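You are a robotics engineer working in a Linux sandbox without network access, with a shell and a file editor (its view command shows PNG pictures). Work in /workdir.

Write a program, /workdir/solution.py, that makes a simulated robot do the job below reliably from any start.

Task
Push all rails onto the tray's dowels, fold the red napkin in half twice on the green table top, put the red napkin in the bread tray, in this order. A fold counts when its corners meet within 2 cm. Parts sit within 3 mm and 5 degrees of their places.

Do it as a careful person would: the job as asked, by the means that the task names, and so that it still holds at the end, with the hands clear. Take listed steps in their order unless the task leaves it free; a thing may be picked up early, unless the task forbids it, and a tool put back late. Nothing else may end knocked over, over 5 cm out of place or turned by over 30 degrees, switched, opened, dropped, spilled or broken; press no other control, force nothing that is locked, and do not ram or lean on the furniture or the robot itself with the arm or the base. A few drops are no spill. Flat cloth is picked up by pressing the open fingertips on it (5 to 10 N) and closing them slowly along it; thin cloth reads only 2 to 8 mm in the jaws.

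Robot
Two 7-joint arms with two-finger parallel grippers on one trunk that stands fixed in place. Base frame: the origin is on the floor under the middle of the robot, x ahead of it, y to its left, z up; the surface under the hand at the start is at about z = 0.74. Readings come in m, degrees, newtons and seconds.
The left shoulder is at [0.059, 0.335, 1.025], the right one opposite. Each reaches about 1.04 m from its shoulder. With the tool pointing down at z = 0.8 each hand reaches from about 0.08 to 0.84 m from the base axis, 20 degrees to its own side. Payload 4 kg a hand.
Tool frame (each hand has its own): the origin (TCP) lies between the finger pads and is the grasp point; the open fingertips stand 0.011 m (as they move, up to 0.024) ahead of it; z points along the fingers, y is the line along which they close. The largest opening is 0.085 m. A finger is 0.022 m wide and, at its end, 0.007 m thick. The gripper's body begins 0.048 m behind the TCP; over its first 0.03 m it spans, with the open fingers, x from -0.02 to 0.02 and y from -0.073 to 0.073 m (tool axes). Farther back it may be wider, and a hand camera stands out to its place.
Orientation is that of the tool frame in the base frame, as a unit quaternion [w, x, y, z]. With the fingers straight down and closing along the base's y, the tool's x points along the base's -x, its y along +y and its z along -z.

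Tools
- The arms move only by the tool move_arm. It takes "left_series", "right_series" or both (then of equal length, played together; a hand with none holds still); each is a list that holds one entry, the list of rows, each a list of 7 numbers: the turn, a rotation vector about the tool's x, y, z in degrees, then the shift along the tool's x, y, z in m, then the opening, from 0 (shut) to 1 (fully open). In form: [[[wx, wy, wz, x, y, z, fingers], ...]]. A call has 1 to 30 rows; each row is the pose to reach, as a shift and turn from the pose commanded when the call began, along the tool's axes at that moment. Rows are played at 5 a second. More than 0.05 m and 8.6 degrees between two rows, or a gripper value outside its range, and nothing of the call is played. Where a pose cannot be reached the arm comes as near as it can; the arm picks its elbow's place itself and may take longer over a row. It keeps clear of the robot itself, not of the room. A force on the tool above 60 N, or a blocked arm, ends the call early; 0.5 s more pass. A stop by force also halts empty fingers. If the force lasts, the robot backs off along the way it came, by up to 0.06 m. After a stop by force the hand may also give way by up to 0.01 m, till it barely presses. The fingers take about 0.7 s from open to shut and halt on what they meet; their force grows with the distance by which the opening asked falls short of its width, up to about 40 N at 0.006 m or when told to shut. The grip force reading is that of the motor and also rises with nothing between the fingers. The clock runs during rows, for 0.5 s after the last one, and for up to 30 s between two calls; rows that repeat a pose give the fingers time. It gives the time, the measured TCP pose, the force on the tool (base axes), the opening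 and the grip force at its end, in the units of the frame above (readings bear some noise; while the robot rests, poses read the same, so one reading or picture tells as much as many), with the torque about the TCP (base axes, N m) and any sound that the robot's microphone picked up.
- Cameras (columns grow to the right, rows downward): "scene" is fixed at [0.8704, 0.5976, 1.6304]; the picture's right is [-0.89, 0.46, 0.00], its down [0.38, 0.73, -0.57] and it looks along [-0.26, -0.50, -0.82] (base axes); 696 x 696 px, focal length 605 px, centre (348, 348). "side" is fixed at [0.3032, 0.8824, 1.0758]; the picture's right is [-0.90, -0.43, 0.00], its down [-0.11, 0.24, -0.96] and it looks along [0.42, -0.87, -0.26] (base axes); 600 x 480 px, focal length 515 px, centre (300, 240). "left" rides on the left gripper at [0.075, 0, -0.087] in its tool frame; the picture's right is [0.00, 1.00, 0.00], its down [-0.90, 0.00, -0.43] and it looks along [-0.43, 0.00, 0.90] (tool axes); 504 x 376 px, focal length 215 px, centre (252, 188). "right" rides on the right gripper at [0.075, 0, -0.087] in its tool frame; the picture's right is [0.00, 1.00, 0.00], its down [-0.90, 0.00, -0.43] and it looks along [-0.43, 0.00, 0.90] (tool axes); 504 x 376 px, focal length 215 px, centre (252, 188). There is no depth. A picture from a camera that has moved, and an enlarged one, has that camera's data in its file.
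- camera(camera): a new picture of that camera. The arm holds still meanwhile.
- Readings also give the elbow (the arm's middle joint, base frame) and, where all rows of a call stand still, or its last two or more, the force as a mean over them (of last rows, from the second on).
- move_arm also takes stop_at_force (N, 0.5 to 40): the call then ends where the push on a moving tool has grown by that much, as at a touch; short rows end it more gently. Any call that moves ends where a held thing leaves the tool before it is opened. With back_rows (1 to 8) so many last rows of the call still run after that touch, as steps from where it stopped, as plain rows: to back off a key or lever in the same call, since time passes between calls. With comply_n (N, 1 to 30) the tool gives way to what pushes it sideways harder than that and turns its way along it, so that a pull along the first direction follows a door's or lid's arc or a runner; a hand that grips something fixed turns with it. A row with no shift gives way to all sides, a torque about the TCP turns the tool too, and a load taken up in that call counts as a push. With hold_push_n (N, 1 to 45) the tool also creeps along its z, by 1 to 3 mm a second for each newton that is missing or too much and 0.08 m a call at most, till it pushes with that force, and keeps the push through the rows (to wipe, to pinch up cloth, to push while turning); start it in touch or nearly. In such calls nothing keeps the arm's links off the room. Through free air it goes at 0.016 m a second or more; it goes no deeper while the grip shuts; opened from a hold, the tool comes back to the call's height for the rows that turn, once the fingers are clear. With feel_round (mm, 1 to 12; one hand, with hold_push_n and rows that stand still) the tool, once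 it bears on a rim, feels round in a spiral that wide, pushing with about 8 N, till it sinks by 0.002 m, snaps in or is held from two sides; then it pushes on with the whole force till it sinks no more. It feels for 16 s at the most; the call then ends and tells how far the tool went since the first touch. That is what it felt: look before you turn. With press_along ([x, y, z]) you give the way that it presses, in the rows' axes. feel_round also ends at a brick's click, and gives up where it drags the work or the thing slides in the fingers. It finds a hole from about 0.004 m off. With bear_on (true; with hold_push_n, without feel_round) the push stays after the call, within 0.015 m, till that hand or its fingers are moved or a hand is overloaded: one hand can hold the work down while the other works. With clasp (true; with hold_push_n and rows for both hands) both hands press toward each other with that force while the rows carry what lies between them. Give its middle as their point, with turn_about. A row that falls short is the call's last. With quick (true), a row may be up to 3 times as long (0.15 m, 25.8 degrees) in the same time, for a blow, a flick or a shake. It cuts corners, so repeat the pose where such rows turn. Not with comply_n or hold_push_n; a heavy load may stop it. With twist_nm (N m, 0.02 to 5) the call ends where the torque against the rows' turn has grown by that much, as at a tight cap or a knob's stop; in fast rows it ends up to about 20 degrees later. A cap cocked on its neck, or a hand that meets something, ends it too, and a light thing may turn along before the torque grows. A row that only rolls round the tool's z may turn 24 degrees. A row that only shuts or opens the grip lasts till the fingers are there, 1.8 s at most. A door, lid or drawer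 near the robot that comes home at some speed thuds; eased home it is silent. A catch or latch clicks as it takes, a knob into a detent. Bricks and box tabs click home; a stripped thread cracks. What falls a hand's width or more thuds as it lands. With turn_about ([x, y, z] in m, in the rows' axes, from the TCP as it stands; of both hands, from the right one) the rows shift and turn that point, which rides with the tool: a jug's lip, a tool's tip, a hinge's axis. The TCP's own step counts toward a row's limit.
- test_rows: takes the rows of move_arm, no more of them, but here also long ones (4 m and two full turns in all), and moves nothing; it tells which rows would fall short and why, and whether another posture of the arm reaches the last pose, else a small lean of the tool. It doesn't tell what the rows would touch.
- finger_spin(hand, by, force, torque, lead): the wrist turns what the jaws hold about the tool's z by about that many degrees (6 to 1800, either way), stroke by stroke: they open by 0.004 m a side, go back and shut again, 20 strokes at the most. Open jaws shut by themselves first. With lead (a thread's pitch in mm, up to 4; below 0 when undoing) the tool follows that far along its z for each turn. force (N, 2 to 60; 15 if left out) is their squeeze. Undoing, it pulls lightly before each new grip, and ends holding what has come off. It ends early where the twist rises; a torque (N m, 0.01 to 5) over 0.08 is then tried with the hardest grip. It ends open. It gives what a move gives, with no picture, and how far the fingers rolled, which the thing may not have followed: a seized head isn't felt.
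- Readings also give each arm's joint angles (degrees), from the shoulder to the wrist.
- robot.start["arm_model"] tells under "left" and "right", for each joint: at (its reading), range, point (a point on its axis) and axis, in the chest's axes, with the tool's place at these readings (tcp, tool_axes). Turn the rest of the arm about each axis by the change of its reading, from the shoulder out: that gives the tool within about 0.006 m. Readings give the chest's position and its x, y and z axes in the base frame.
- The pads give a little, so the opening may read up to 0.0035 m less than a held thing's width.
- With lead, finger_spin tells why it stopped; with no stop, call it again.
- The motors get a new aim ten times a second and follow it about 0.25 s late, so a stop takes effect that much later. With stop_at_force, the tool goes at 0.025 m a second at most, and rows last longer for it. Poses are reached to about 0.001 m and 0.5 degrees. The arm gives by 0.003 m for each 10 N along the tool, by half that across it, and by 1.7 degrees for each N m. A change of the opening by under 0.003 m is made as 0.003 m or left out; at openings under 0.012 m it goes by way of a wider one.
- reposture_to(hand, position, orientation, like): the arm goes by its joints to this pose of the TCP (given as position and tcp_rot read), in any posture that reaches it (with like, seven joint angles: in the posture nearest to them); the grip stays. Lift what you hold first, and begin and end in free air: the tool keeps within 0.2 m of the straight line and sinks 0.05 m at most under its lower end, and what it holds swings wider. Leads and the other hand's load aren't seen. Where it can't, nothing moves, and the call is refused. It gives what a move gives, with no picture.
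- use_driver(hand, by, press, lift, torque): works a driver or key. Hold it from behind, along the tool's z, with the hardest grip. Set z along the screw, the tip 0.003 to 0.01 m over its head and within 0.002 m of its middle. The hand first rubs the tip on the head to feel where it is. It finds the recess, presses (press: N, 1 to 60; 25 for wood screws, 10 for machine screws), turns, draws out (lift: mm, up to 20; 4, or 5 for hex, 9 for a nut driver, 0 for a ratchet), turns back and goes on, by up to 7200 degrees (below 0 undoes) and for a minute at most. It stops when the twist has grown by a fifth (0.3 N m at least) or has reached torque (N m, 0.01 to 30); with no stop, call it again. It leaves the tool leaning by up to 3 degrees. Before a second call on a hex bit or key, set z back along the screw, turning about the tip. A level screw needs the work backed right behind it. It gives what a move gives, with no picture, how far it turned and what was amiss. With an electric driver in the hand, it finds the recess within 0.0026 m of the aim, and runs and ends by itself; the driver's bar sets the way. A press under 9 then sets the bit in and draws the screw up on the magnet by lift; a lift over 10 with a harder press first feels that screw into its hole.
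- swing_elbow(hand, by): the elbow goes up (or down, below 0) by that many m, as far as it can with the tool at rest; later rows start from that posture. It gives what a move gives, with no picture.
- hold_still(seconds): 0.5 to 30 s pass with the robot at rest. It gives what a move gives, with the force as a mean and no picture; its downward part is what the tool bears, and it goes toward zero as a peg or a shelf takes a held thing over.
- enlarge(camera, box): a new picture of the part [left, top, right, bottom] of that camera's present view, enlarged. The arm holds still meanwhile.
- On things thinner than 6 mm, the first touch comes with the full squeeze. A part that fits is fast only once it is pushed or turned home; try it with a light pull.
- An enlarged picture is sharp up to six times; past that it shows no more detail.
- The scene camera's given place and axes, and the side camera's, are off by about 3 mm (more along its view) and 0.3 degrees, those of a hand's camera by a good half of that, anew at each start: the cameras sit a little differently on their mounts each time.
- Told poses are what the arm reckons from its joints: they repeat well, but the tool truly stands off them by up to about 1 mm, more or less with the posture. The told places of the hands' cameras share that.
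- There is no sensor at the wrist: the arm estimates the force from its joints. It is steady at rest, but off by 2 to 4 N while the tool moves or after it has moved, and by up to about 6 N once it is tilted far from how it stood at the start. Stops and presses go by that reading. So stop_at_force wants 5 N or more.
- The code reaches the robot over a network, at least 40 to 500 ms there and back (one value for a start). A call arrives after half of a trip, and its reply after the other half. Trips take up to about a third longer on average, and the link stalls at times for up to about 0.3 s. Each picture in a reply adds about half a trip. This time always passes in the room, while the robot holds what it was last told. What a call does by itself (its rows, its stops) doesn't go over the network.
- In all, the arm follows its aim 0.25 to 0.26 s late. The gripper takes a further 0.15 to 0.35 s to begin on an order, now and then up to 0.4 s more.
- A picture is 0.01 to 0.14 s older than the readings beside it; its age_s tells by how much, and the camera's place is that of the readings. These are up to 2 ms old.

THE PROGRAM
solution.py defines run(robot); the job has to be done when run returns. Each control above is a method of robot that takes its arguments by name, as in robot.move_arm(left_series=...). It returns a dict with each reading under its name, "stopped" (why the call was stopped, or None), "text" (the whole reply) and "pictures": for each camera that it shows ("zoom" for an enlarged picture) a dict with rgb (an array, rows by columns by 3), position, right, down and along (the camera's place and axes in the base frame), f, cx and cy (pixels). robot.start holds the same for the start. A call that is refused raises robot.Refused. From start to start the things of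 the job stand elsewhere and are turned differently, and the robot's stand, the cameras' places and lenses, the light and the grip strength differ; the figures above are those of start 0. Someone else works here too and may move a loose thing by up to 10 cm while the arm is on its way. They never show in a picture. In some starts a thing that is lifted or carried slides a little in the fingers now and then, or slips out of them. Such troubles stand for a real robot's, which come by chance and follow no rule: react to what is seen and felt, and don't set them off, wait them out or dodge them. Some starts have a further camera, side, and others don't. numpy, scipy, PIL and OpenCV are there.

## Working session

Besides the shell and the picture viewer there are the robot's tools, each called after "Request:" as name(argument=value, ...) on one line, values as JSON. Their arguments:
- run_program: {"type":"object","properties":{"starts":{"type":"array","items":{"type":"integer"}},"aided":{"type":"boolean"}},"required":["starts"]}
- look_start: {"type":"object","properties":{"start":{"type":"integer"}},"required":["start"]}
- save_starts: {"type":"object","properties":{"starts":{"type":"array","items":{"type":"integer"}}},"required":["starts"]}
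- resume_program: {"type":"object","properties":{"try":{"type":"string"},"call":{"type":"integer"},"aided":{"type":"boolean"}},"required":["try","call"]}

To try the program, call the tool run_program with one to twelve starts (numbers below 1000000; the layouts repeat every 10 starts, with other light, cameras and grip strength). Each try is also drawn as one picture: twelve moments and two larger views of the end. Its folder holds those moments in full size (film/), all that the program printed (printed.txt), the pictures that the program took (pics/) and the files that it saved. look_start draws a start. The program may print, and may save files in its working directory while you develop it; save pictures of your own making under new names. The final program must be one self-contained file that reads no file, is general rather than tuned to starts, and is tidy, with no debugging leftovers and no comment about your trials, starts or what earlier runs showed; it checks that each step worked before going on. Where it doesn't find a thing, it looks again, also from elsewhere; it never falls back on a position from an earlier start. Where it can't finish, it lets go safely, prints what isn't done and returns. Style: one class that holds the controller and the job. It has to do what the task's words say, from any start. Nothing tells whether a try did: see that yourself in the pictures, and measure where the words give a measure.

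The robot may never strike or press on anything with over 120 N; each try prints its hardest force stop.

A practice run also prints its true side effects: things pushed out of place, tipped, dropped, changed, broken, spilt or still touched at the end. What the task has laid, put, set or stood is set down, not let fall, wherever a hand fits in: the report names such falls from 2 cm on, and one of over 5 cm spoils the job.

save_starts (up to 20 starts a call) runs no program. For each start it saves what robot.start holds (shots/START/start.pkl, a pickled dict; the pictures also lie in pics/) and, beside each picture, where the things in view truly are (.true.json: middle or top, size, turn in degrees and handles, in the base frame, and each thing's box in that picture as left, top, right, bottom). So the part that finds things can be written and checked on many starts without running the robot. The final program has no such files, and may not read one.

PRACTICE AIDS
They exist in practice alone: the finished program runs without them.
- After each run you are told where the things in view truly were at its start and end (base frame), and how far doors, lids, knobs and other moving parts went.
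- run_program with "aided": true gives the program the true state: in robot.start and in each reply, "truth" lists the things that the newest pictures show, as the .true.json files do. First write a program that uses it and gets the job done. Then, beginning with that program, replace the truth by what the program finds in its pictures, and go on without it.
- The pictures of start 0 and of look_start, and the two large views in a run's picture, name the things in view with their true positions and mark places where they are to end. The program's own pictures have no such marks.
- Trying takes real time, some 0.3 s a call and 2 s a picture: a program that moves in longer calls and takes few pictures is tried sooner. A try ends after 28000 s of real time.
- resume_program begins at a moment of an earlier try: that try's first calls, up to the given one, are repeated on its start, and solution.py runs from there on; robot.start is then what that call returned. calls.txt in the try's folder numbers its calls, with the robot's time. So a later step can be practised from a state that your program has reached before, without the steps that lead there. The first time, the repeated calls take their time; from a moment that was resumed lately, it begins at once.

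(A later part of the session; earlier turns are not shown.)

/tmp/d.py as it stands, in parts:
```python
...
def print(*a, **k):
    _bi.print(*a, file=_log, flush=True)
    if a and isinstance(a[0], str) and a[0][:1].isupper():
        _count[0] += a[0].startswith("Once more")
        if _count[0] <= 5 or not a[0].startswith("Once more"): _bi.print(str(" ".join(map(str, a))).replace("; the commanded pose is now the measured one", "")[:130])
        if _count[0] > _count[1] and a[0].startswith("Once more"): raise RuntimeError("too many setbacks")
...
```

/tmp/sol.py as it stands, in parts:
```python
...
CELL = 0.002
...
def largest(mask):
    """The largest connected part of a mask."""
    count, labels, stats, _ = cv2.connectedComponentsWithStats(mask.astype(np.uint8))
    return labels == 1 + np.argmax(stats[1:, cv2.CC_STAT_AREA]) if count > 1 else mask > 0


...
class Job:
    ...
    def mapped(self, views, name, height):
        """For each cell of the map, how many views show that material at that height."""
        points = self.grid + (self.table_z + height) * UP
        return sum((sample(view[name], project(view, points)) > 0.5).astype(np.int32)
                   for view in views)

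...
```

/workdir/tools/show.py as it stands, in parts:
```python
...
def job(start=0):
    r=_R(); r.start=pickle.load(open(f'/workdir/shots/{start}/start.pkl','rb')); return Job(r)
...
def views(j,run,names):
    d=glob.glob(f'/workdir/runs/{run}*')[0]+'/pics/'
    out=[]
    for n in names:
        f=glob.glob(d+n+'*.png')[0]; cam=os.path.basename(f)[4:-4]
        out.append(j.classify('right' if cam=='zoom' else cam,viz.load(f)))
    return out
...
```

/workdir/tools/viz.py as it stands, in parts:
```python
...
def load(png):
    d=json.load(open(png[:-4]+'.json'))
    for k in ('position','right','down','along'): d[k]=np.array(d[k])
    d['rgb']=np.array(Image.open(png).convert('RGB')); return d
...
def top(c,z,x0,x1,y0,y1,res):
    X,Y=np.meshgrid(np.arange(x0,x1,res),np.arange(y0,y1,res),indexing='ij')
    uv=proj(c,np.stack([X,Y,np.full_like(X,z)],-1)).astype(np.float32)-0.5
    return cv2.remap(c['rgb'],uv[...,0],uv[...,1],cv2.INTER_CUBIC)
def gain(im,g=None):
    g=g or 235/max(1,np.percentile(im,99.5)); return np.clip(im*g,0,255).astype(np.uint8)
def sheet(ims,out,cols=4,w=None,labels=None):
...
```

View /tmp/m.png

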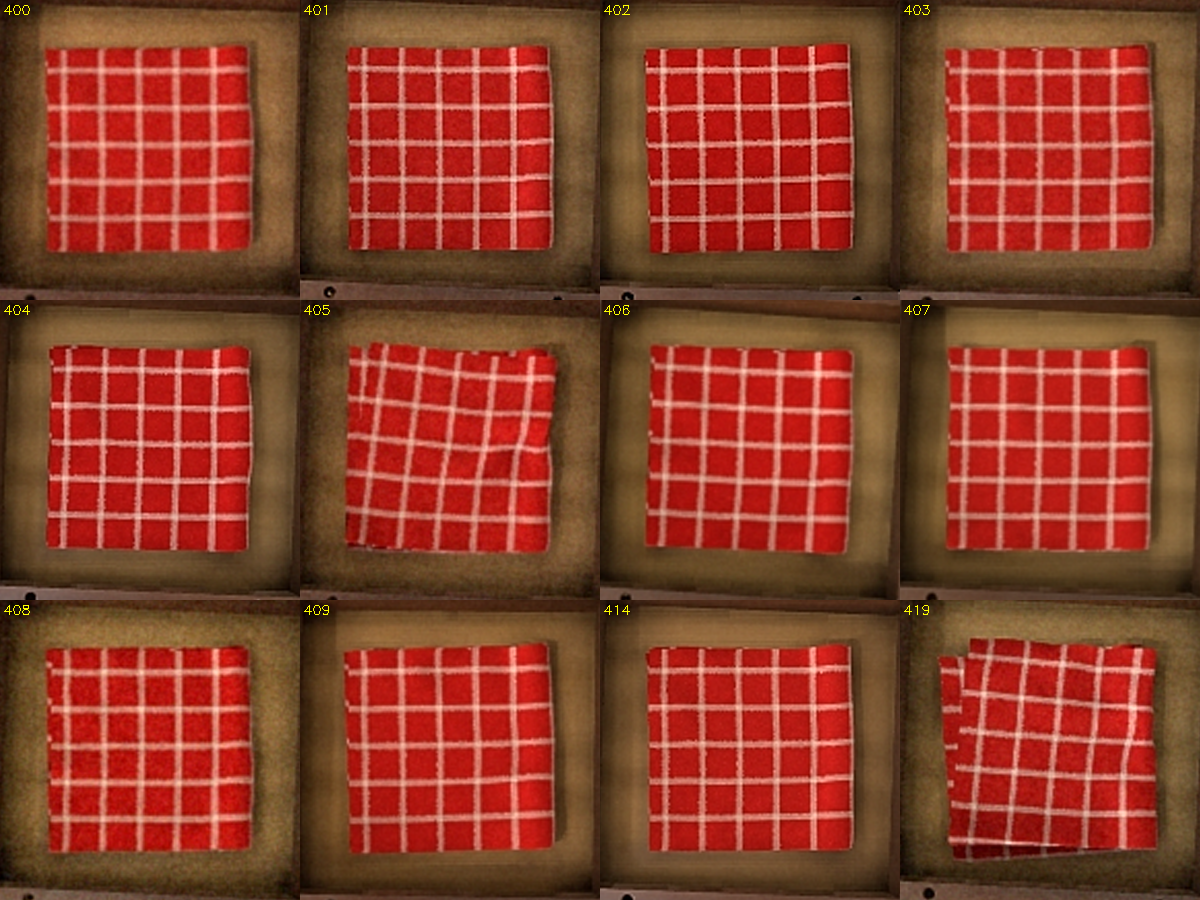

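```bash
cd /workdir; cat > /tmp/q2.py <<'E'
import sys; sys.path.insert(0,'/workdir/tools')
from show import *
j=job(0); j.table[:]=True
ims=[];lab=[]
for run,ns in (('093_start419','378 380 387 394'),('093_start405','374 376 383 390'),('093_start407','')):
  if not ns:
    fs=sorted(glob.glob(f'/workdir/runs/{run}/pics/*right.png')); ns=' '.join(os.path.basename(f)[:3] for f in fs[-10:-6]); print(ns)
  for n in ns.split():
    v,=views(j,run,[n]); v['gripper']=np.zeros(v['light'].shape,bool)
    c=largest(j.mapped([v],'napkin',0.003)>0); P=j.grid[c][:,:2]
    rr=cv2.minAreaRect(np.float32(P)); print(run,n,np.round(sorted(rr[1]),4),round(rr[2],1),'area %.4f fill %.3f'%(c.sum()*CELL**2,c.sum()*CELL**2/np.prod(rr[1])),P.min(0))
    x0,y0=P[:,0].mean()-.12,P[:,1].mean()-.12
    ims.append(np.ascontiguousarray(viz.gain(viz.top(v,0.744,x0,x0+.24,y0,y0+.24,0.0007)))[::-1,::-1]); lab.append(run[-3:]+' '+n)
viz.sheet(ims,'/tmp/m.png',4,None,lab)
E
python3 /tmp/q2.py; sed -n '375,420p' runs/093_start419/calls.txt | cut -c1-150
```

```text
093_start419 378 [0.1642 0.1664] 89.0 area 0.0263 fill 0.964 [ 0.546 -0.09 ]
093_start419 380 [0.1641 0.1662] 89.1 area 0.0264 fill 0.967 [ 0.548 -0.09 ]
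093_start419 387 [0.1643 0.1664] 1.5 area 0.0265 fill 0.970 [ 0.53  -0.084]
093_start419 394 [0.164 0.164] 0.0 area 0.0266 fill 0.987 [ 0.482 -0.082]
093_start405 374 [0.1626 0.1642] 84.7 area 0.0258 fill 0.965 [ 0.544 -0.086]
093_start405 376 [0.1619 0.1644] 85.9 area 0.0257 fill 0.967 [ 0.544 -0.086]
093_start405 383 [0.1595 0.1643] 1.2 area 0.0256 fill 0.976 [ 0.534 -0.086]
093_start405 390 [0.1617 0.1623] 0.9 area 0.0259 fill 0.985 [ 0.482 -0.084]
302 307 310 317
093_start407 302 [0.1594 0.1616] 83.8 area 0.0243 fill 0.944 [ 0.562 -0.074]
093_start407 307 [0.1623 0.1638] 82.4 area 0.0254 fill 0.957 [ 0.558 -0.078]
093_start407 310 [0.1632 0.1633] 82.7 area 0.0255 fill 0.958 [ 0.56  -0.078]
093_start407 317 [0.1595 0.1623] 0.8 area 0.0253 fill 0.977 [ 0.536 -0.086]
```

View /tmp/m.png

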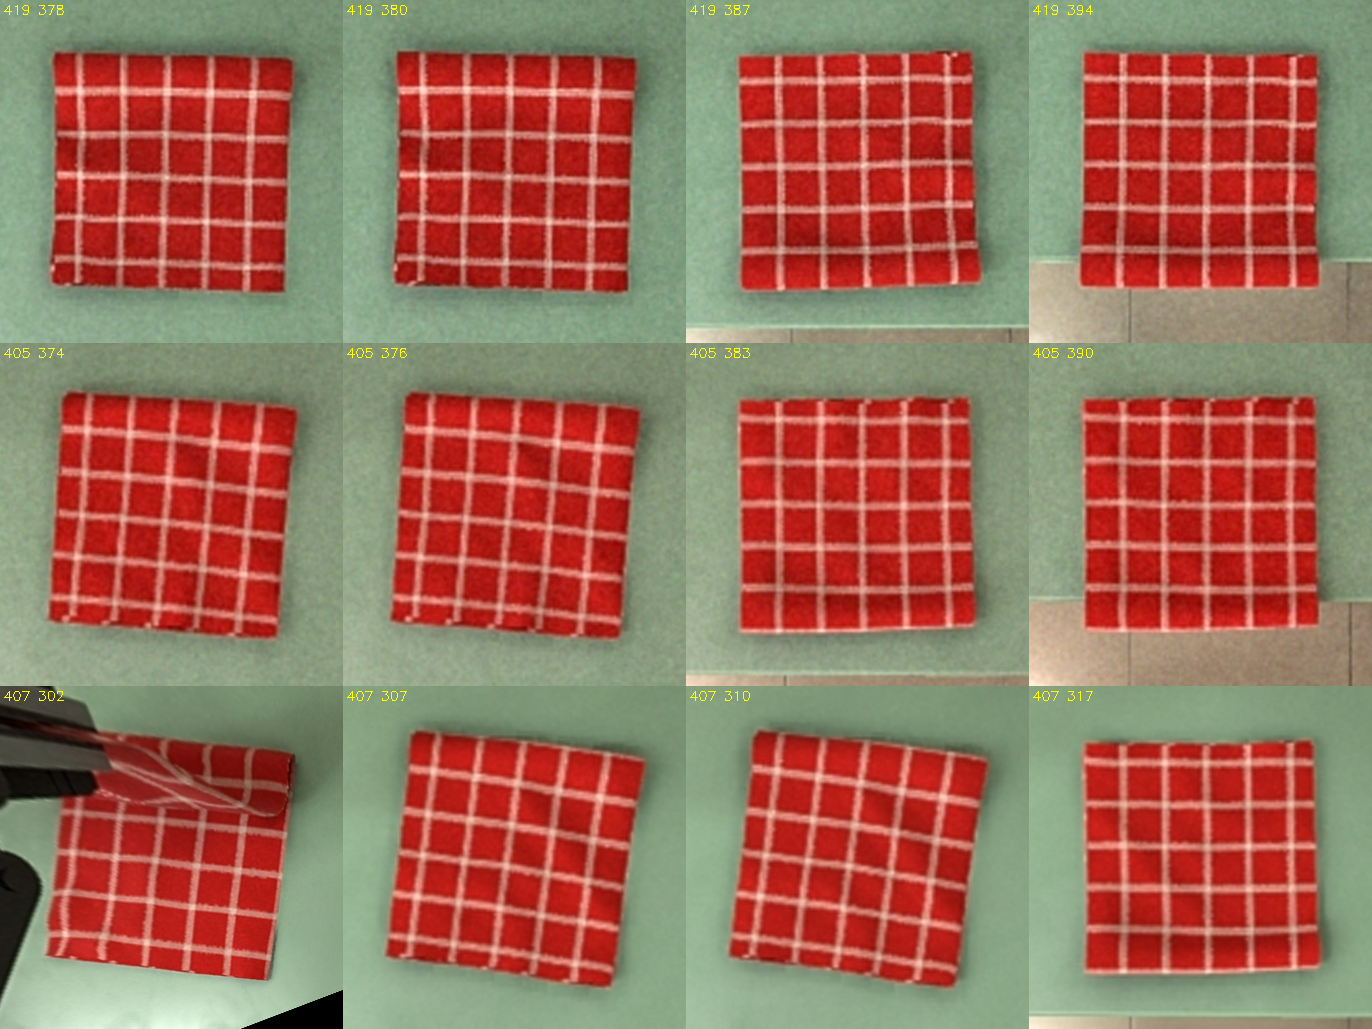

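```bash
cd /workdir; ls runs/093_start419/film runs/093_start405/film; tail -32 runs/093_start419/calls.txt | cut -c1-200; echo; tail -28 runs/093_start405/calls.txt | cut -c1-200; echo; tail -26 runs/093_start407/calls.txt | cut -c1-200; for r in runs/09[23]_start* runs/085_start*; do f=$(ls $r/pics/*right.json | tail -1); python3 -c "
import json,sys; d=json.load(open('$f')); import numpy as np; print('$r',np.round(d['position'],3), np.round(d['right'],2))"; done
```

```text
runs/093_start405/film:
00_0s.png
01_29s.png
02_65s.png
03_89s.png
04_128s.png
05_176s.png
06_247s.png
07_326s.png
08_414s.png
09_491s.png
10_576s.png
11_665s.png

runs/093_start419/film:
00_0s.png
01_31s.png
02_64s.png
03_85s.png
04_121s.png
05_164s.png
06_222s.png
07_291s.png
08_410s.png
09_481s.png
10_573s.png
11_659s.png
342 596.6 s move_arm
343 596.7 s camera
344 599.6 s move_arm
345 601.9 s move_arm
346 603.9 s move_arm
347 604.9 s move_arm
348 607.6 s move_arm
349 607.7 s camera
350 611.0 s move_arm
351 611.0 s camera
352 618.7 s move_arm
353 618.8 s camera
354 620.2 s move_arm
355 622.4 s move_arm
356 624.4 s move_arm
357 625.3 s move_arm
358 626.5 s move_arm
359 628.7 s move_arm
360 630.9 s move_arm
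361 633.3 s move_arm
362 639.6 s move_arm
363 642.5 s move_arm
364 644.4 s move_arm
365 653.3 s reposture_to
366 653.4 s camera
367 654.6 s move_arm
368 654.7 s camera
369 656.0 s move_arm
370 656.0 s camera
371 657.4 s move_arm
372 657.5 s camera
373 658.6 s move_arm

342 603.1 s move_arm
343 605.4 s move_arm
344 607.5 s move_arm
345 608.6 s move_arm
346 610.6 s move_arm
347 610.8 s camera
348 614.2 s move_arm
349 614.3 s camera
350 622.6 s move_arm
351 622.7 s camera
352 624.1 s move_arm
353 626.4 s move_arm
354 628.4 s move_arm
355 629.6 s move_arm
356 630.9 s move_arm
357 633.1 s move_arm
358 635.4 s move_arm
359 638.4 s move_arm
360 644.9 s move_arm
361 648.3 s move_arm
362 650.4 s move_arm
363 660.8 s reposture_to
364 660.9 s camera
365 662.3 s move_arm
366 662.5 s camera
367 663.9 s move_arm
368 664.1 s camera
369 665.4 s move_arm

282 503.0 s move_arm
283 504.3 s move_arm
284 506.4 s move_arm
285 506.6 s camera
286 510.0 s move_arm
287 510.2 s camera
288 518.0 s move_arm
289 518.2 s camera
290 519.7 s move_arm
291 522.6 s move_arm
292 524.7 s move_arm
293 525.8 s move_arm
294 527.1 s move_arm
295 529.4 s move_arm
296 531.7 s move_arm
297 534.0 s move_arm
298 540.5 s move_arm
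299 543.2 s move_arm
300 545.1 s move_arm
301 555.1 s reposture_to
302 555.3 s camera
303 556.7 s move_arm
304 556.9 s camera
305 558.4 s move_arm
306 558.6 s camera
307 559.9 s move_arm
runs/092_start300 [ 0.616 -0.424  1.111] [-0. -1. -0.]
runs/092_start301 [ 0.614 -0.42   1.112] [-0. -1. -0.]
runs/092_start302 [ 0.618 -0.422  1.111] [ 0.01 -1.   -0.  ]
runs/092_start303 [ 0.618 -0.472  1.111] [-0. -1. -0.]
runs/092_start304 [ 0.619 -0.52   1.112] [-0.01 -1.   -0.  ]
runs/092_start305 [ 0.611 -0.416  1.111] [ 0.   -1.   -0.01]
runs/092_start306 [ 0.614 -0.369  1.11 ] [ 0.01 -1.   -0.01]
runs/092_start307 [ 0.617 -0.421  1.112] [ 0. -1.  0.]
runs/092_start308 [ 0.62  -0.471  1.111] [ 0. -1. -0.]
runs/092_start309 [ 0.617 -0.421  1.111] [-0. -1.  0.]
runs/092_start314 [ 0.613 -0.519  1.112] [ 0.01 -1.   -0.  ]
runs/092_start319 [ 0.616 -0.421  1.111] [ 0. -1.  0.]
runs/093_start400 [ 0.616 -0.42   1.112] [ 0. -1.  0.]
runs/093_start401 [ 0.615 -0.422  1.111] [-0. -1.  0.]
runs/093_start402 [ 0.617 -0.417  1.111] [ 0.   -1.    0.01]
runs/093_start403 [ 0.619 -0.47   1.111] [-0. -1.  0.]
runs/093_start404 [ 0.619 -0.522  1.111] [ 0.01 -1.   -0.  ]
runs/093_start405 [ 0.618 -0.423  1.111] [ 0. -1. -0.]
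runs/093_start406 [ 0.62  -0.374  1.112] [ 0. -1. -0.]
runs/093_start407 [ 0.616 -0.421  1.11 ] [ 0. -1.  0.]
runs/093_start408 [ 0.615 -0.47   1.112] [-0. -1. -0.]
runs/093_start409 [ 0.618 -0.42   1.112] [ 0.01 -1.   -0.  ]
runs/093_start414 [ 0.619 -0.52   1.111] [ 0. -1. -0.]
runs/093_start419 [ 0.62  -0.421  1.111] [ 0.   -1.   -0.01]
runs/085_start200 [ 0.618 -0.422  1.111] [-0.01 -1.    0.  ]
runs/085_start201 [ 0.617 -0.418  1.112] [ 0. -1.  0.]
runs/085_start202 [ 0.618 -0.423  1.112] [-0.01 -1.    0.  ]
runs/085_start203 [ 0.617 -0.473  1.111] [ 0. -1. -0.]
runs/085_start204 [ 0.618 -0.522  1.112] [ 0. -1. -0.]
runs/085_start205 [ 0.616 -0.418  1.111] [-0. -1.  0.]
runs/085_start206 [ 0.617 -0.371  1.111] [ 0.   -1.    0.01]
runs/085_start207 [ 0.616 -0.419  1.112] [ 0. -1. -0.]
runs/085_start208 [ 0.62  -0.47   1.112] [-0.   -1.   -0.01]
runs/085_start209 [ 0.618 -0.425  1.112] [-0. -1. -0.]
runs/085_start214 [ 0.617 -0.521  1.111] [ 0. -1.  0.]
runs/085_start219 [ 0.621 -0.419  1.112] [ 0. -1.  0.]
```

```bash
cd /workdir; cat src/b_motion.py; cat dev/trace.py; cat tools/dev.sh; cat dev/k4.py dev/k6.py
```

```text
    # ------------------------------------------------------------------ motion

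    def pose(self, hand):
        w, x, y, z = self.now[hand + "_tcp_rot"]
        return Pose(np.array(self.now[hand + "_position"], float),
                    Rotation.from_quat([x, y, z, w]).as_matrix())

    def gap(self, hand):
        return self.now[hand + "_finger_gap"]

    @staticmethod
    def spare_reach(hand, p, R):
        """How much farther from the shoulder the wrist could be at this pose."""
        return REACH - np.linalg.norm(p - WRIST * R[:, 2] - SHOULDER[hand], axis=-1)

    def command(self, control, **arguments):
        """Call one of the robot's controls and keep its readings."""
        try:
            self.now = getattr(self.robot, control)(**arguments)
        except self.robot.Refused as refusal:
            raise Setback(str(refusal)) from None

    def plan(self, paths, step, rows):
        """Poses and openings, row by row, along each hand's ways. The wrist never winds up."""
        state, plans = {}, {hand: [] for hand in paths}
        for hand in paths:
            swing, heading = swing_and_heading(self.aim[hand].R)
            bend, roll = self.now[hand + "_joint angles"][5:]
            wrist = -SIDE[hand] * roll if bend > 0 else 0.0
            state[hand] = np.r_[self.aim[hand].p, swing, wrist + wrap(heading - wrist),
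                                self.opening[hand]]
        for leg in range(max(map(len, paths.values()))):
            goals, count = {}, rows
            for hand, ways in paths.items():
                way = ways[leg] if leg < len(ways) else Way()
                goal = goals[hand] = state[hand].copy()
                if way.p is not None:
                    goal[:3] = way.p
                if way.R is not None:
                    goal[3:6], goal[6] = swing_and_heading(way.R)
                if way.opening is not None:
                    goal[7] = way.opening
                change = goal - state[hand]
                angle = np.linalg.norm(change[3:6]) + abs(change[6])
                count = max(count, int(np.ceil(np.linalg.norm(change[:3]) / step - 1e-6)),
                            int(np.ceil(angle / 8.4 - 1e-6)))
            for hand in paths:
                for s in np.linspace(state[hand], goals[hand], count + 1)[1:]:
                    plans[hand].append((Pose(s[:3], turn(s[3:6], 1) @ tool(s[6])), s[7]))
            state = goals
        return plans

    def play(self, paths, step=0.045, rows=1, settle=0, **options):
        """Move hands through their ways together. True if `stop_at_force` met something."""
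        plans = {hand: plan + plan[-1:] * settle
                 for hand, plan in self.plan(paths, step, rows).items()}
        while any(plans.values()):
            series = {hand: [[*map(float, rotvec(self.aim[hand].R.T @ pose.R)),
                              *map(float, self.aim[hand].R.T @ (pose.p - self.aim[hand].p)),
                              float(np.clip(opening, 0, 1))] for pose, opening in plan[:30]]
                      for hand, plan in plans.items()}
            count = min(next((i for i, row in enumerate(part) if np.linalg.norm(row[:3]) > 170),
                             len(part)) for part in series.values())
            self.command("move_arm", **options,
                         **{hand + "_series": [part[:count]] for hand, part in series.items()})
            stopped, short = self.now["stopped"], "out of reach" in self.now["text"]
            for hand, plan in plans.items():
                self.aim[hand], self.opening[hand] = plan[count - 1]
                if stopped or short or "hold_push_n" in options:
                    self.aim[hand] = self.pose(hand)
                del plan[:count]
            if stopped and "stop_at_force" in options and "as much as was asked" in stopped:
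                return True
            if stopped and ("feel_round" not in options or SLIPPED in stopped):
                raise Setback(stopped)
            if short:
                break
        return False

    def move(self, hand, p=None, R=None, opening=None, **options):
        return self.play({hand: [Way(p, R, opening)]}, **options)

    def shift(self, hand, by, **options):
        return self.move(hand, self.aim[hand].p + by, **options)

    def reposture(self, hand, goal):
        """Take an empty, raised hand to a pose by the arm's joints, into an easy posture."""
        x, y, z, w = map(float, Rotation.from_matrix(goal.R).as_quat())
        self.command("reposture_to", hand=hand, position=[*map(float, goal.p)],
                     orientation=[w, x, y, z], like=EASY_POSTURE)
        self.aim[hand] = self.pose(hand)

    def ease_arm(self, hand):
        """Turn a flipped wrist back, or raise an elbow that has drifted aside, if there is a way."""
        p, R = self.pose(hand)
        aside = unit(np.cross(UP, p - WRIST * R[:, 2] - SHOULDER[hand]))
        with suppress(Setback):
            if self.now[hand + "_joint angles"][5] < 0:
                self.reposture(hand, self.aim[hand])
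            elif abs(aside @ (self.now[hand + "_elbow"] - SHOULDER[hand])) > 0.1:
                self.command("swing_elbow", hand=hand, by=0.4)

    def travel(self, paths, **options):
        """Move through free air and make sure that the hands arrive; idle arms are eased.

        An empty, raised hand that is held up twice goes on by a change of the arm's posture.
        """
        for attempt in range(3):
            self.play(paths, **options)
            for hand in HANDS:
                if self.opening[hand] > 0.95 and self.aim[hand].p[2] > self.table_z + 0.2:
                    self.ease_arm(hand)
            short = {}
            for hand, ways in paths.items():
                goal = Pose(*(next((way[i] for way in ways[::-1] if way[i] is not None),
                                   self.aim[hand][i]) for i in (0, 1)))
                there = self.pose(hand)
                if (np.linalg.norm(there.p - goal.p) > 0.004
                        or np.linalg.norm(rotvec(there.R.T @ goal.R)) > 1.5):
                    self.aim[hand], short[hand] = there, [Way(*goal)]
                    if (attempt == 1 and self.opening[hand] > 0.1
                            and min(there.p[2], goal.p[2]) > self.table_z + 0.09):
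                        self.reposture(hand, goal)
            if not short:
                return
            paths = short
        raise Setback("the %s hand does not get to its place" % " and ".join(paths))

    def trim(self, hand, goal, tolerance=0.0004):
        """Bring the measured pose onto the goal, in free air."""
        for _ in range(3):
            there, aim = self.pose(hand), self.aim[hand]
            if (np.linalg.norm((goal.p - there.p) * [1, 1, 0.4]) < tolerance
                    and np.linalg.norm(rotvec(there.R.T @ goal.R)) < 0.25):
                return
            self.move(hand, aim.p + goal.p - there.p, goal.R @ there.R.T @ aim.R,
                      step=0.02, settle=1)

    def rise(self, hand, height):
        """The way straight up to a height above the table, if the hand is lower."""
        p = self.aim[hand].p
        return Way(np.r_[p[:2], max(p[2], self.table_z + height)])


# ======================= development tracing (not part of the final file)
import time as _time, functools as _ft, traceback as _tb
np.set_printoptions(precision=4, suppress=True, linewidth=220)
import sys as _sys, builtins as _bi
_log = open("log.txt", "w")
_count = [0, 14]
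def print(*a, **k):
    _bi.print(*a, file=_log, flush=True)
    if a and isinstance(a[0], str) and a[0][:1].isupper():
        _count[0] += a[0].startswith("Once more")
        if _count[0] <= 5 or not a[0].startswith("Once more"): _bi.print(str(" ".join(map(str, a))).replace("; the commanded pose is now the measured one", "")[:130])
        if _count[0] > _count[1] and a[0].startswith("Once more"): raise RuntimeError("too many setbacks")
def _swivel(out, h):
    w, x, y, z = out[h + "_tcp_rot"]; R = Rotation.from_quat([x, y, z, w]).as_matrix()
    a = unit(np.array(out[h + "_position"]) - WRIST * R[:, 2] - SHOULDER[h]); e = np.array(out[h + "_elbow"]) - SHOULDER[h]
    left = unit(np.cross(UP, a)); up = np.cross(a, left)
    return np.degrees(np.arctan2(SIDE[h] * e @ left, e @ up))
class _Spy:
    def __init__(s, r):
        s.job = None; s._r = r; s.start = r.start; s.Refused = r.Refused; s.n = 0; s.t = r.start.get("time", 0); s.truth = r.start.get("truth"); s.last = r.start
    def __getattr__(s, name):
        f = getattr(s._r, name)
        def g(**k):
            if s.job is not None: _states[s.n] = _snap(s.job)
            s.n += 1
            try: out = f(**k)
            except s.Refused as e:
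                print("      refused [%d]" % s.n, name, e); raise
            s.t = out.get("time", s.t)
            if out.get("truth") is not None: s.truth = out["truth"]
            if name in ("swing_elbow", "reposture_to"):
                print("      %s [%d] %s t=%.1f" % (name, s.n, k["hand"], s.t), *["%s %.0f" % (h, _swivel(out, h)) for h in HANDS], out[k["hand"] + "_position"], out[k["hand"] + "_joint angles"], out["stopped"])
            if name == "move_arm":
                s.last = out
                print("      swivel [%d]" % s.n, *["%s %.0f" % (h, _swivel(out, h)) for h in HANDS], *[out[h + "_joint angles"][4:] for h in HANDS])
                extra = [l for l in out["text"].split("\n") if l and not l.startswith(("stop", "time", "left_", "right_", "chest", "left joints", "right joints"))]
                if out["stopped"] or extra: print("      [%d] %s %s" % (s.n, (out["stopped"] or "").split("; the commanded")[0].replace("stopped in ", "").replace("the force on the tool changed by as much as was asked", "touch")[:110], str(extra)[:260] if extra else ""))
            return out
        return g
def _fmt(x):
    if isinstance(x, Pose):
        e = Rotation.from_matrix(x.R).as_euler("ZYX", degrees=True)
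        return "P(%s|%s)" % (np.round(x.p, 4), np.round(e, 1))
    if isinstance(x, dict): return "view" if "rgb" in x else "{%s}" % ", ".join("%s: %s" % (k, _fmt(v)) for k, v in x.items())
    if isinstance(x, (list, tuple)): return "(" + ", ".join(_fmt(i) for i in x[:8]) + ")"
    if isinstance(x, np.ndarray): return str(np.round(x, 4)) if x.size < 13 else "arr%s" % (x.shape,)
    if isinstance(x, float): return "%.4f" % x
    return str(x)
_depth = [0]
_left = dict(spread=5, drag=12, fold=5, put_in_tray=3)
def _wrap(name):
    f = getattr(Job, name)
    @_ft.wraps(f)
    def g(self, *a, **k):
        pad = "  " * _depth[0]
        _left[name] = _left.get(name, 999) - 1
        if _left[name] < 0: raise RuntimeError("dev limit on " + name)
        if name in _ENTER: print("%s> %s %s  [call %d t=%.0f]" % (pad, name, _fmt(a)[:200], self.robot.n, self.robot.t))
        _depth[0] += 1; t0 = _time.process_time()
        try:
            r = f(self, *a, **k)
        except Setback as e:
            print("%s! %s: %s [call %d]" % (pad, name, e, self.robot.n)); raise
        finally:
            _depth[0] -= 1
        if r is not None or name not in _ENTER: print("%s< %s = %s [call %d cpu %.1f]" % (pad, name, _fmt(r)[:600], self.robot.n, _time.process_time() - t0))
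        if name in _AFTER: _AFTER[name](self, pad, r, *a)
        return r
    setattr(Job, name, g)
def _true(self, name):
    return [t for t in (self.robot.truth or []) if name in t["name"] and "centre" in t]
def _tray(self, pad, r, *a):
    t = _true(self, "bread tray")
    if t and self.tray is not None: print(pad, "  tray", _fmt(self.tray), "err mm", np.round((self.tray.p - t[0]["centre"])[:2] * 1000, 1), "true yaw", t[0]["yaw"], "tilt", t[0]["tilt"], "table_z %.4f" % self.table_z)
def _rails(self, pad, r, *a):
    print(pad, "  true:", [(t["name"][0], t["centre"], t["yaw"], t["tilt"]) for t in _true(self, "rail")])
def _push(self, pad, r, goal):
    print(pad, '  off goal mm', np.round((self.pose('right').p - goal.p) * 1000, 1), self.now['right_ft_force'])
_ENTER = set("measure_tray slide_tray draw_tray_near put_tray_back pick_rail lay_rail fetch_rail seat_rail rescue_rail hand_over push_rail draw_off_dowel".split())
_AFTER = dict(find_tray=_tray, track_tray=_tray, measure_tray=_tray, find_rails=_rails, check_slots=lambda self, pad, r, *a: (print(pad, '  seated', self.seated), _rails(self, pad, r)), push_rail=_push, rescue_rail=_rails)
def _napkin(self, pad, r=None, *a):
    if self.robot.truth is None: return
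    t = [t for t in self.robot.truth if "own_corners" in t]
    if t:
        c = np.array(t[0]["own_corners"]); d = np.linalg.norm(c[:, None] - c, axis=-1) * 1000
        print(pad, "  napkin", str(np.round(c * 1000).astype(int).tolist()).replace(" ", ""), "open", t[0]["lies_open"], "pairs", np.sort(d[np.triu_indices(4, 1)]).astype(int))
def _viewed(self, pad, r, *a):
    sides = np.sort(cv2.minAreaRect(np.float32(self.grid[self.cover][:, :2]))[1])
    print(pad, "  sides", sides, "fill %.2f" % (self.cover.sum() * CELL ** 2 / sides.prod()), "folds", self.folds); _napkin(self, pad)
def _gaps(self, pad, r, *a): print(pad, "  gaps", [self.gap(h) for h in HANDS], _fmt(self.hold))
_ENTER |= set("spread drape stretch pinch lay_out drag scoop fold put_in_tray".split())
_AFTER.update(view_napkin=_viewed, scoop=_gaps, pinch=_gaps, measure_bench=lambda self, pad, r: print(pad, "  bench", _fmt(self.bench)),
              lies_open=lambda *a: None, own_corners=lambda *a: None, lies_in_tray=lambda *a: None)
_fit = Job.fit_corner
def _fit_corner(self, view, point, inward, search):
    r = _fit(self, view, point, inward, search)
    if search > 0.02: print("      lower corner", _fmt(r)); _napkin(self, "    ")
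    return r
Job.fit_corner = _fit_corner
for _n in sorted(_ENTER | set(_AFTER) | set("calibrate fit_body find_hole rail_in_hand free_place".split())):
    if hasattr(Job, _n): _wrap(_n)
import pickle as _pk, zlib as _zl, base64 as _b64
_states = {}
def _snap(job):
    return _zl.compress(_pk.dumps({k: _plain(v) for k, v in vars(job).items() if k not in ("robot", "now", "grid")}), 1)
def _plain(v):
    if isinstance(v, tuple): return ("#", type(v).__name__, [_plain(i) for i in v])
    if isinstance(v, list): return [_plain(i) for i in v]
    if isinstance(v, dict): return {k: _plain(i) for k, i in v.items()}
    return v
def _rich(v):
    if isinstance(v, tuple): return tuple(map(_rich, v[2])) if v[1] == "tuple" else globals()[v[1]](*map(_rich, v[2]))
    if isinstance(v, list): return [_rich(i) for i in v]
    if isinstance(v, dict): return {k: _rich(i) for k, i in v.items()}
    return v
_RESUME = None
def _P(p, e): return Pose(np.array(p, float), Rotation.from_euler("ZYX", e, degrees=True).as_matrix())
def run(robot):
    job = Job(_Spy(robot)); job.robot.job = job
    if _RESUME:
        job.robot.n = _RESUME[0]
        vars(job).update(_rich(_pk.loads(_zl.decompress(_b64.b64decode(_RESUME[1])))))
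    try:
        _main(job)
    except Exception:
        print("Crash", _tb.format_exc()[-140:]); _tb.print_exc(file=_log)
    _states[job.robot.n] = _snap(job); _pk.dump(_states, open("state.pkl", "wb"))
    print("END call", job.robot.n, "t", job.robot.t)
def _main(job):
    job.run()
_AFTER["calibrate"] = lambda self, pad, r, hand: print(pad, "mount", hand, self.mount[hand].p * 1000, self.calibrated)
_misfit = Job.tray_misfit
def _misfit2(self, view):
    r = _misfit(self, view)
    if view["camera"] == "scene" or r > 0.001: print("      misfit", view["camera"], "%.4f" % r)
    return r
Job.tray_misfit = _misfit2
_release = Job.release
def _release2(self, *a, **k):
    _release(self, *a, **k)
    if self.folds == 2: print("      elbow", self.now["right_elbow"], self.now["right_joint angles"], self.now["right_ft_force"])
Job.release = _release2
#!/bin/bash
# tools/dev.sh devfile [RUN CALL]: dev build, optionally with the Job's state at that call of that run
cd /workdir; cat dev/trace.py $1 > /tmp/d.py
if [ -n "$2" ]; then python3 -c "
import pickle,base64
s=pickle.load(open('runs/$2/state.pkl','rb'))
print('_RESUME = (%d, %r)' % ($3, base64.b64encode(s[$3])))" >> /tmp/d.py; fi
tools/build.sh /tmp/d.py
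_cam = {}
def _zoom(self, at):
    for name, k in (("side", 0.17), ("scene", 0.17)):
        if name not in _cam: _cam[name] = self.robot.camera(camera=name)["pictures"][name]
        cam = _cam[name]
        v = {k: np.asarray(cam[k], float) for k in ("position", "right", "down", "along")}; v.update(f=cam["f"], cx=cam["cx"], cy=cam["cy"])
        u = project(v, at + [0, 0, 0.04]); h = k * v["f"] / np.linalg.norm(at - v["position"])
        self.robot.enlarge(camera=name, box=[int(u[0] - h), int(u[1] - h), int(u[0] + h), int(u[1] + h)])
    _napkin(self, "   zoom")
_Y, _ZOOM = 0.0, True
def _main(self):
    self.view_napkin()
    hem = shifted(hem_between(*self.next_hem(2)), 0.0015)
    self.scoop(hem, 0.16, {"right": _Y}, -20)
    c = self.compartment(); goal = Pose(c.p, c.R @ turn(UP, 90))
    def at(x, y, h): return Pose(self.bench.p + self.bench.R @ [x, y, 0], self.bench.R @ turn(UP, h))
    legs = [[(at(0, 0, 0), (0.005, 0.07, 40)), (at(0.01, -0.05, 30), (0, 0.07, 40))],
            [(at(0.045, -0.10, 60), (0, 0.07, 40)), (at(0.10, -0.135, 90), (0, 0.07, 40))],
            [(at(0.15, -0.19, 110), (0, 0.08, 40))],
            [(goal, (0.15, 0.09, 35))], [(goal, (0.04, 0.08, 35))], [(goal, (-0.03, 0.055, 35))], [(goal, (-0.073, 0.018, 32))]]
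    for leg in legs:
        self.travel({"right": [self.hem_ways(f, self.hold, [p])["right"][0] for f, p in leg]}, step=0.015, settle=1)
        f, p = leg[-1]
        if _ZOOM: _zoom(self, shifted(f, p[0] + 0.05).p)
    self.release(goal, [(-0.073, 0.018, 32, 0.25)] * 3 + [(-0.11, 0.078, 32)], step=0.015)
    self.napkin = c.p[:2] - [0.08, 0]
    self.view_napkin()
_cmd = Job.command
def _cmd2(self, control, **k):
    _cmd(self, control, **k)
    if control == "reposture_to": print("Repostured", self.now["right_joint angles"], self.now["right_elbow"], self.now["stopped"])
Job.command = _cmd2
def _main(job):
    job.fold_and_place_napkin()
```

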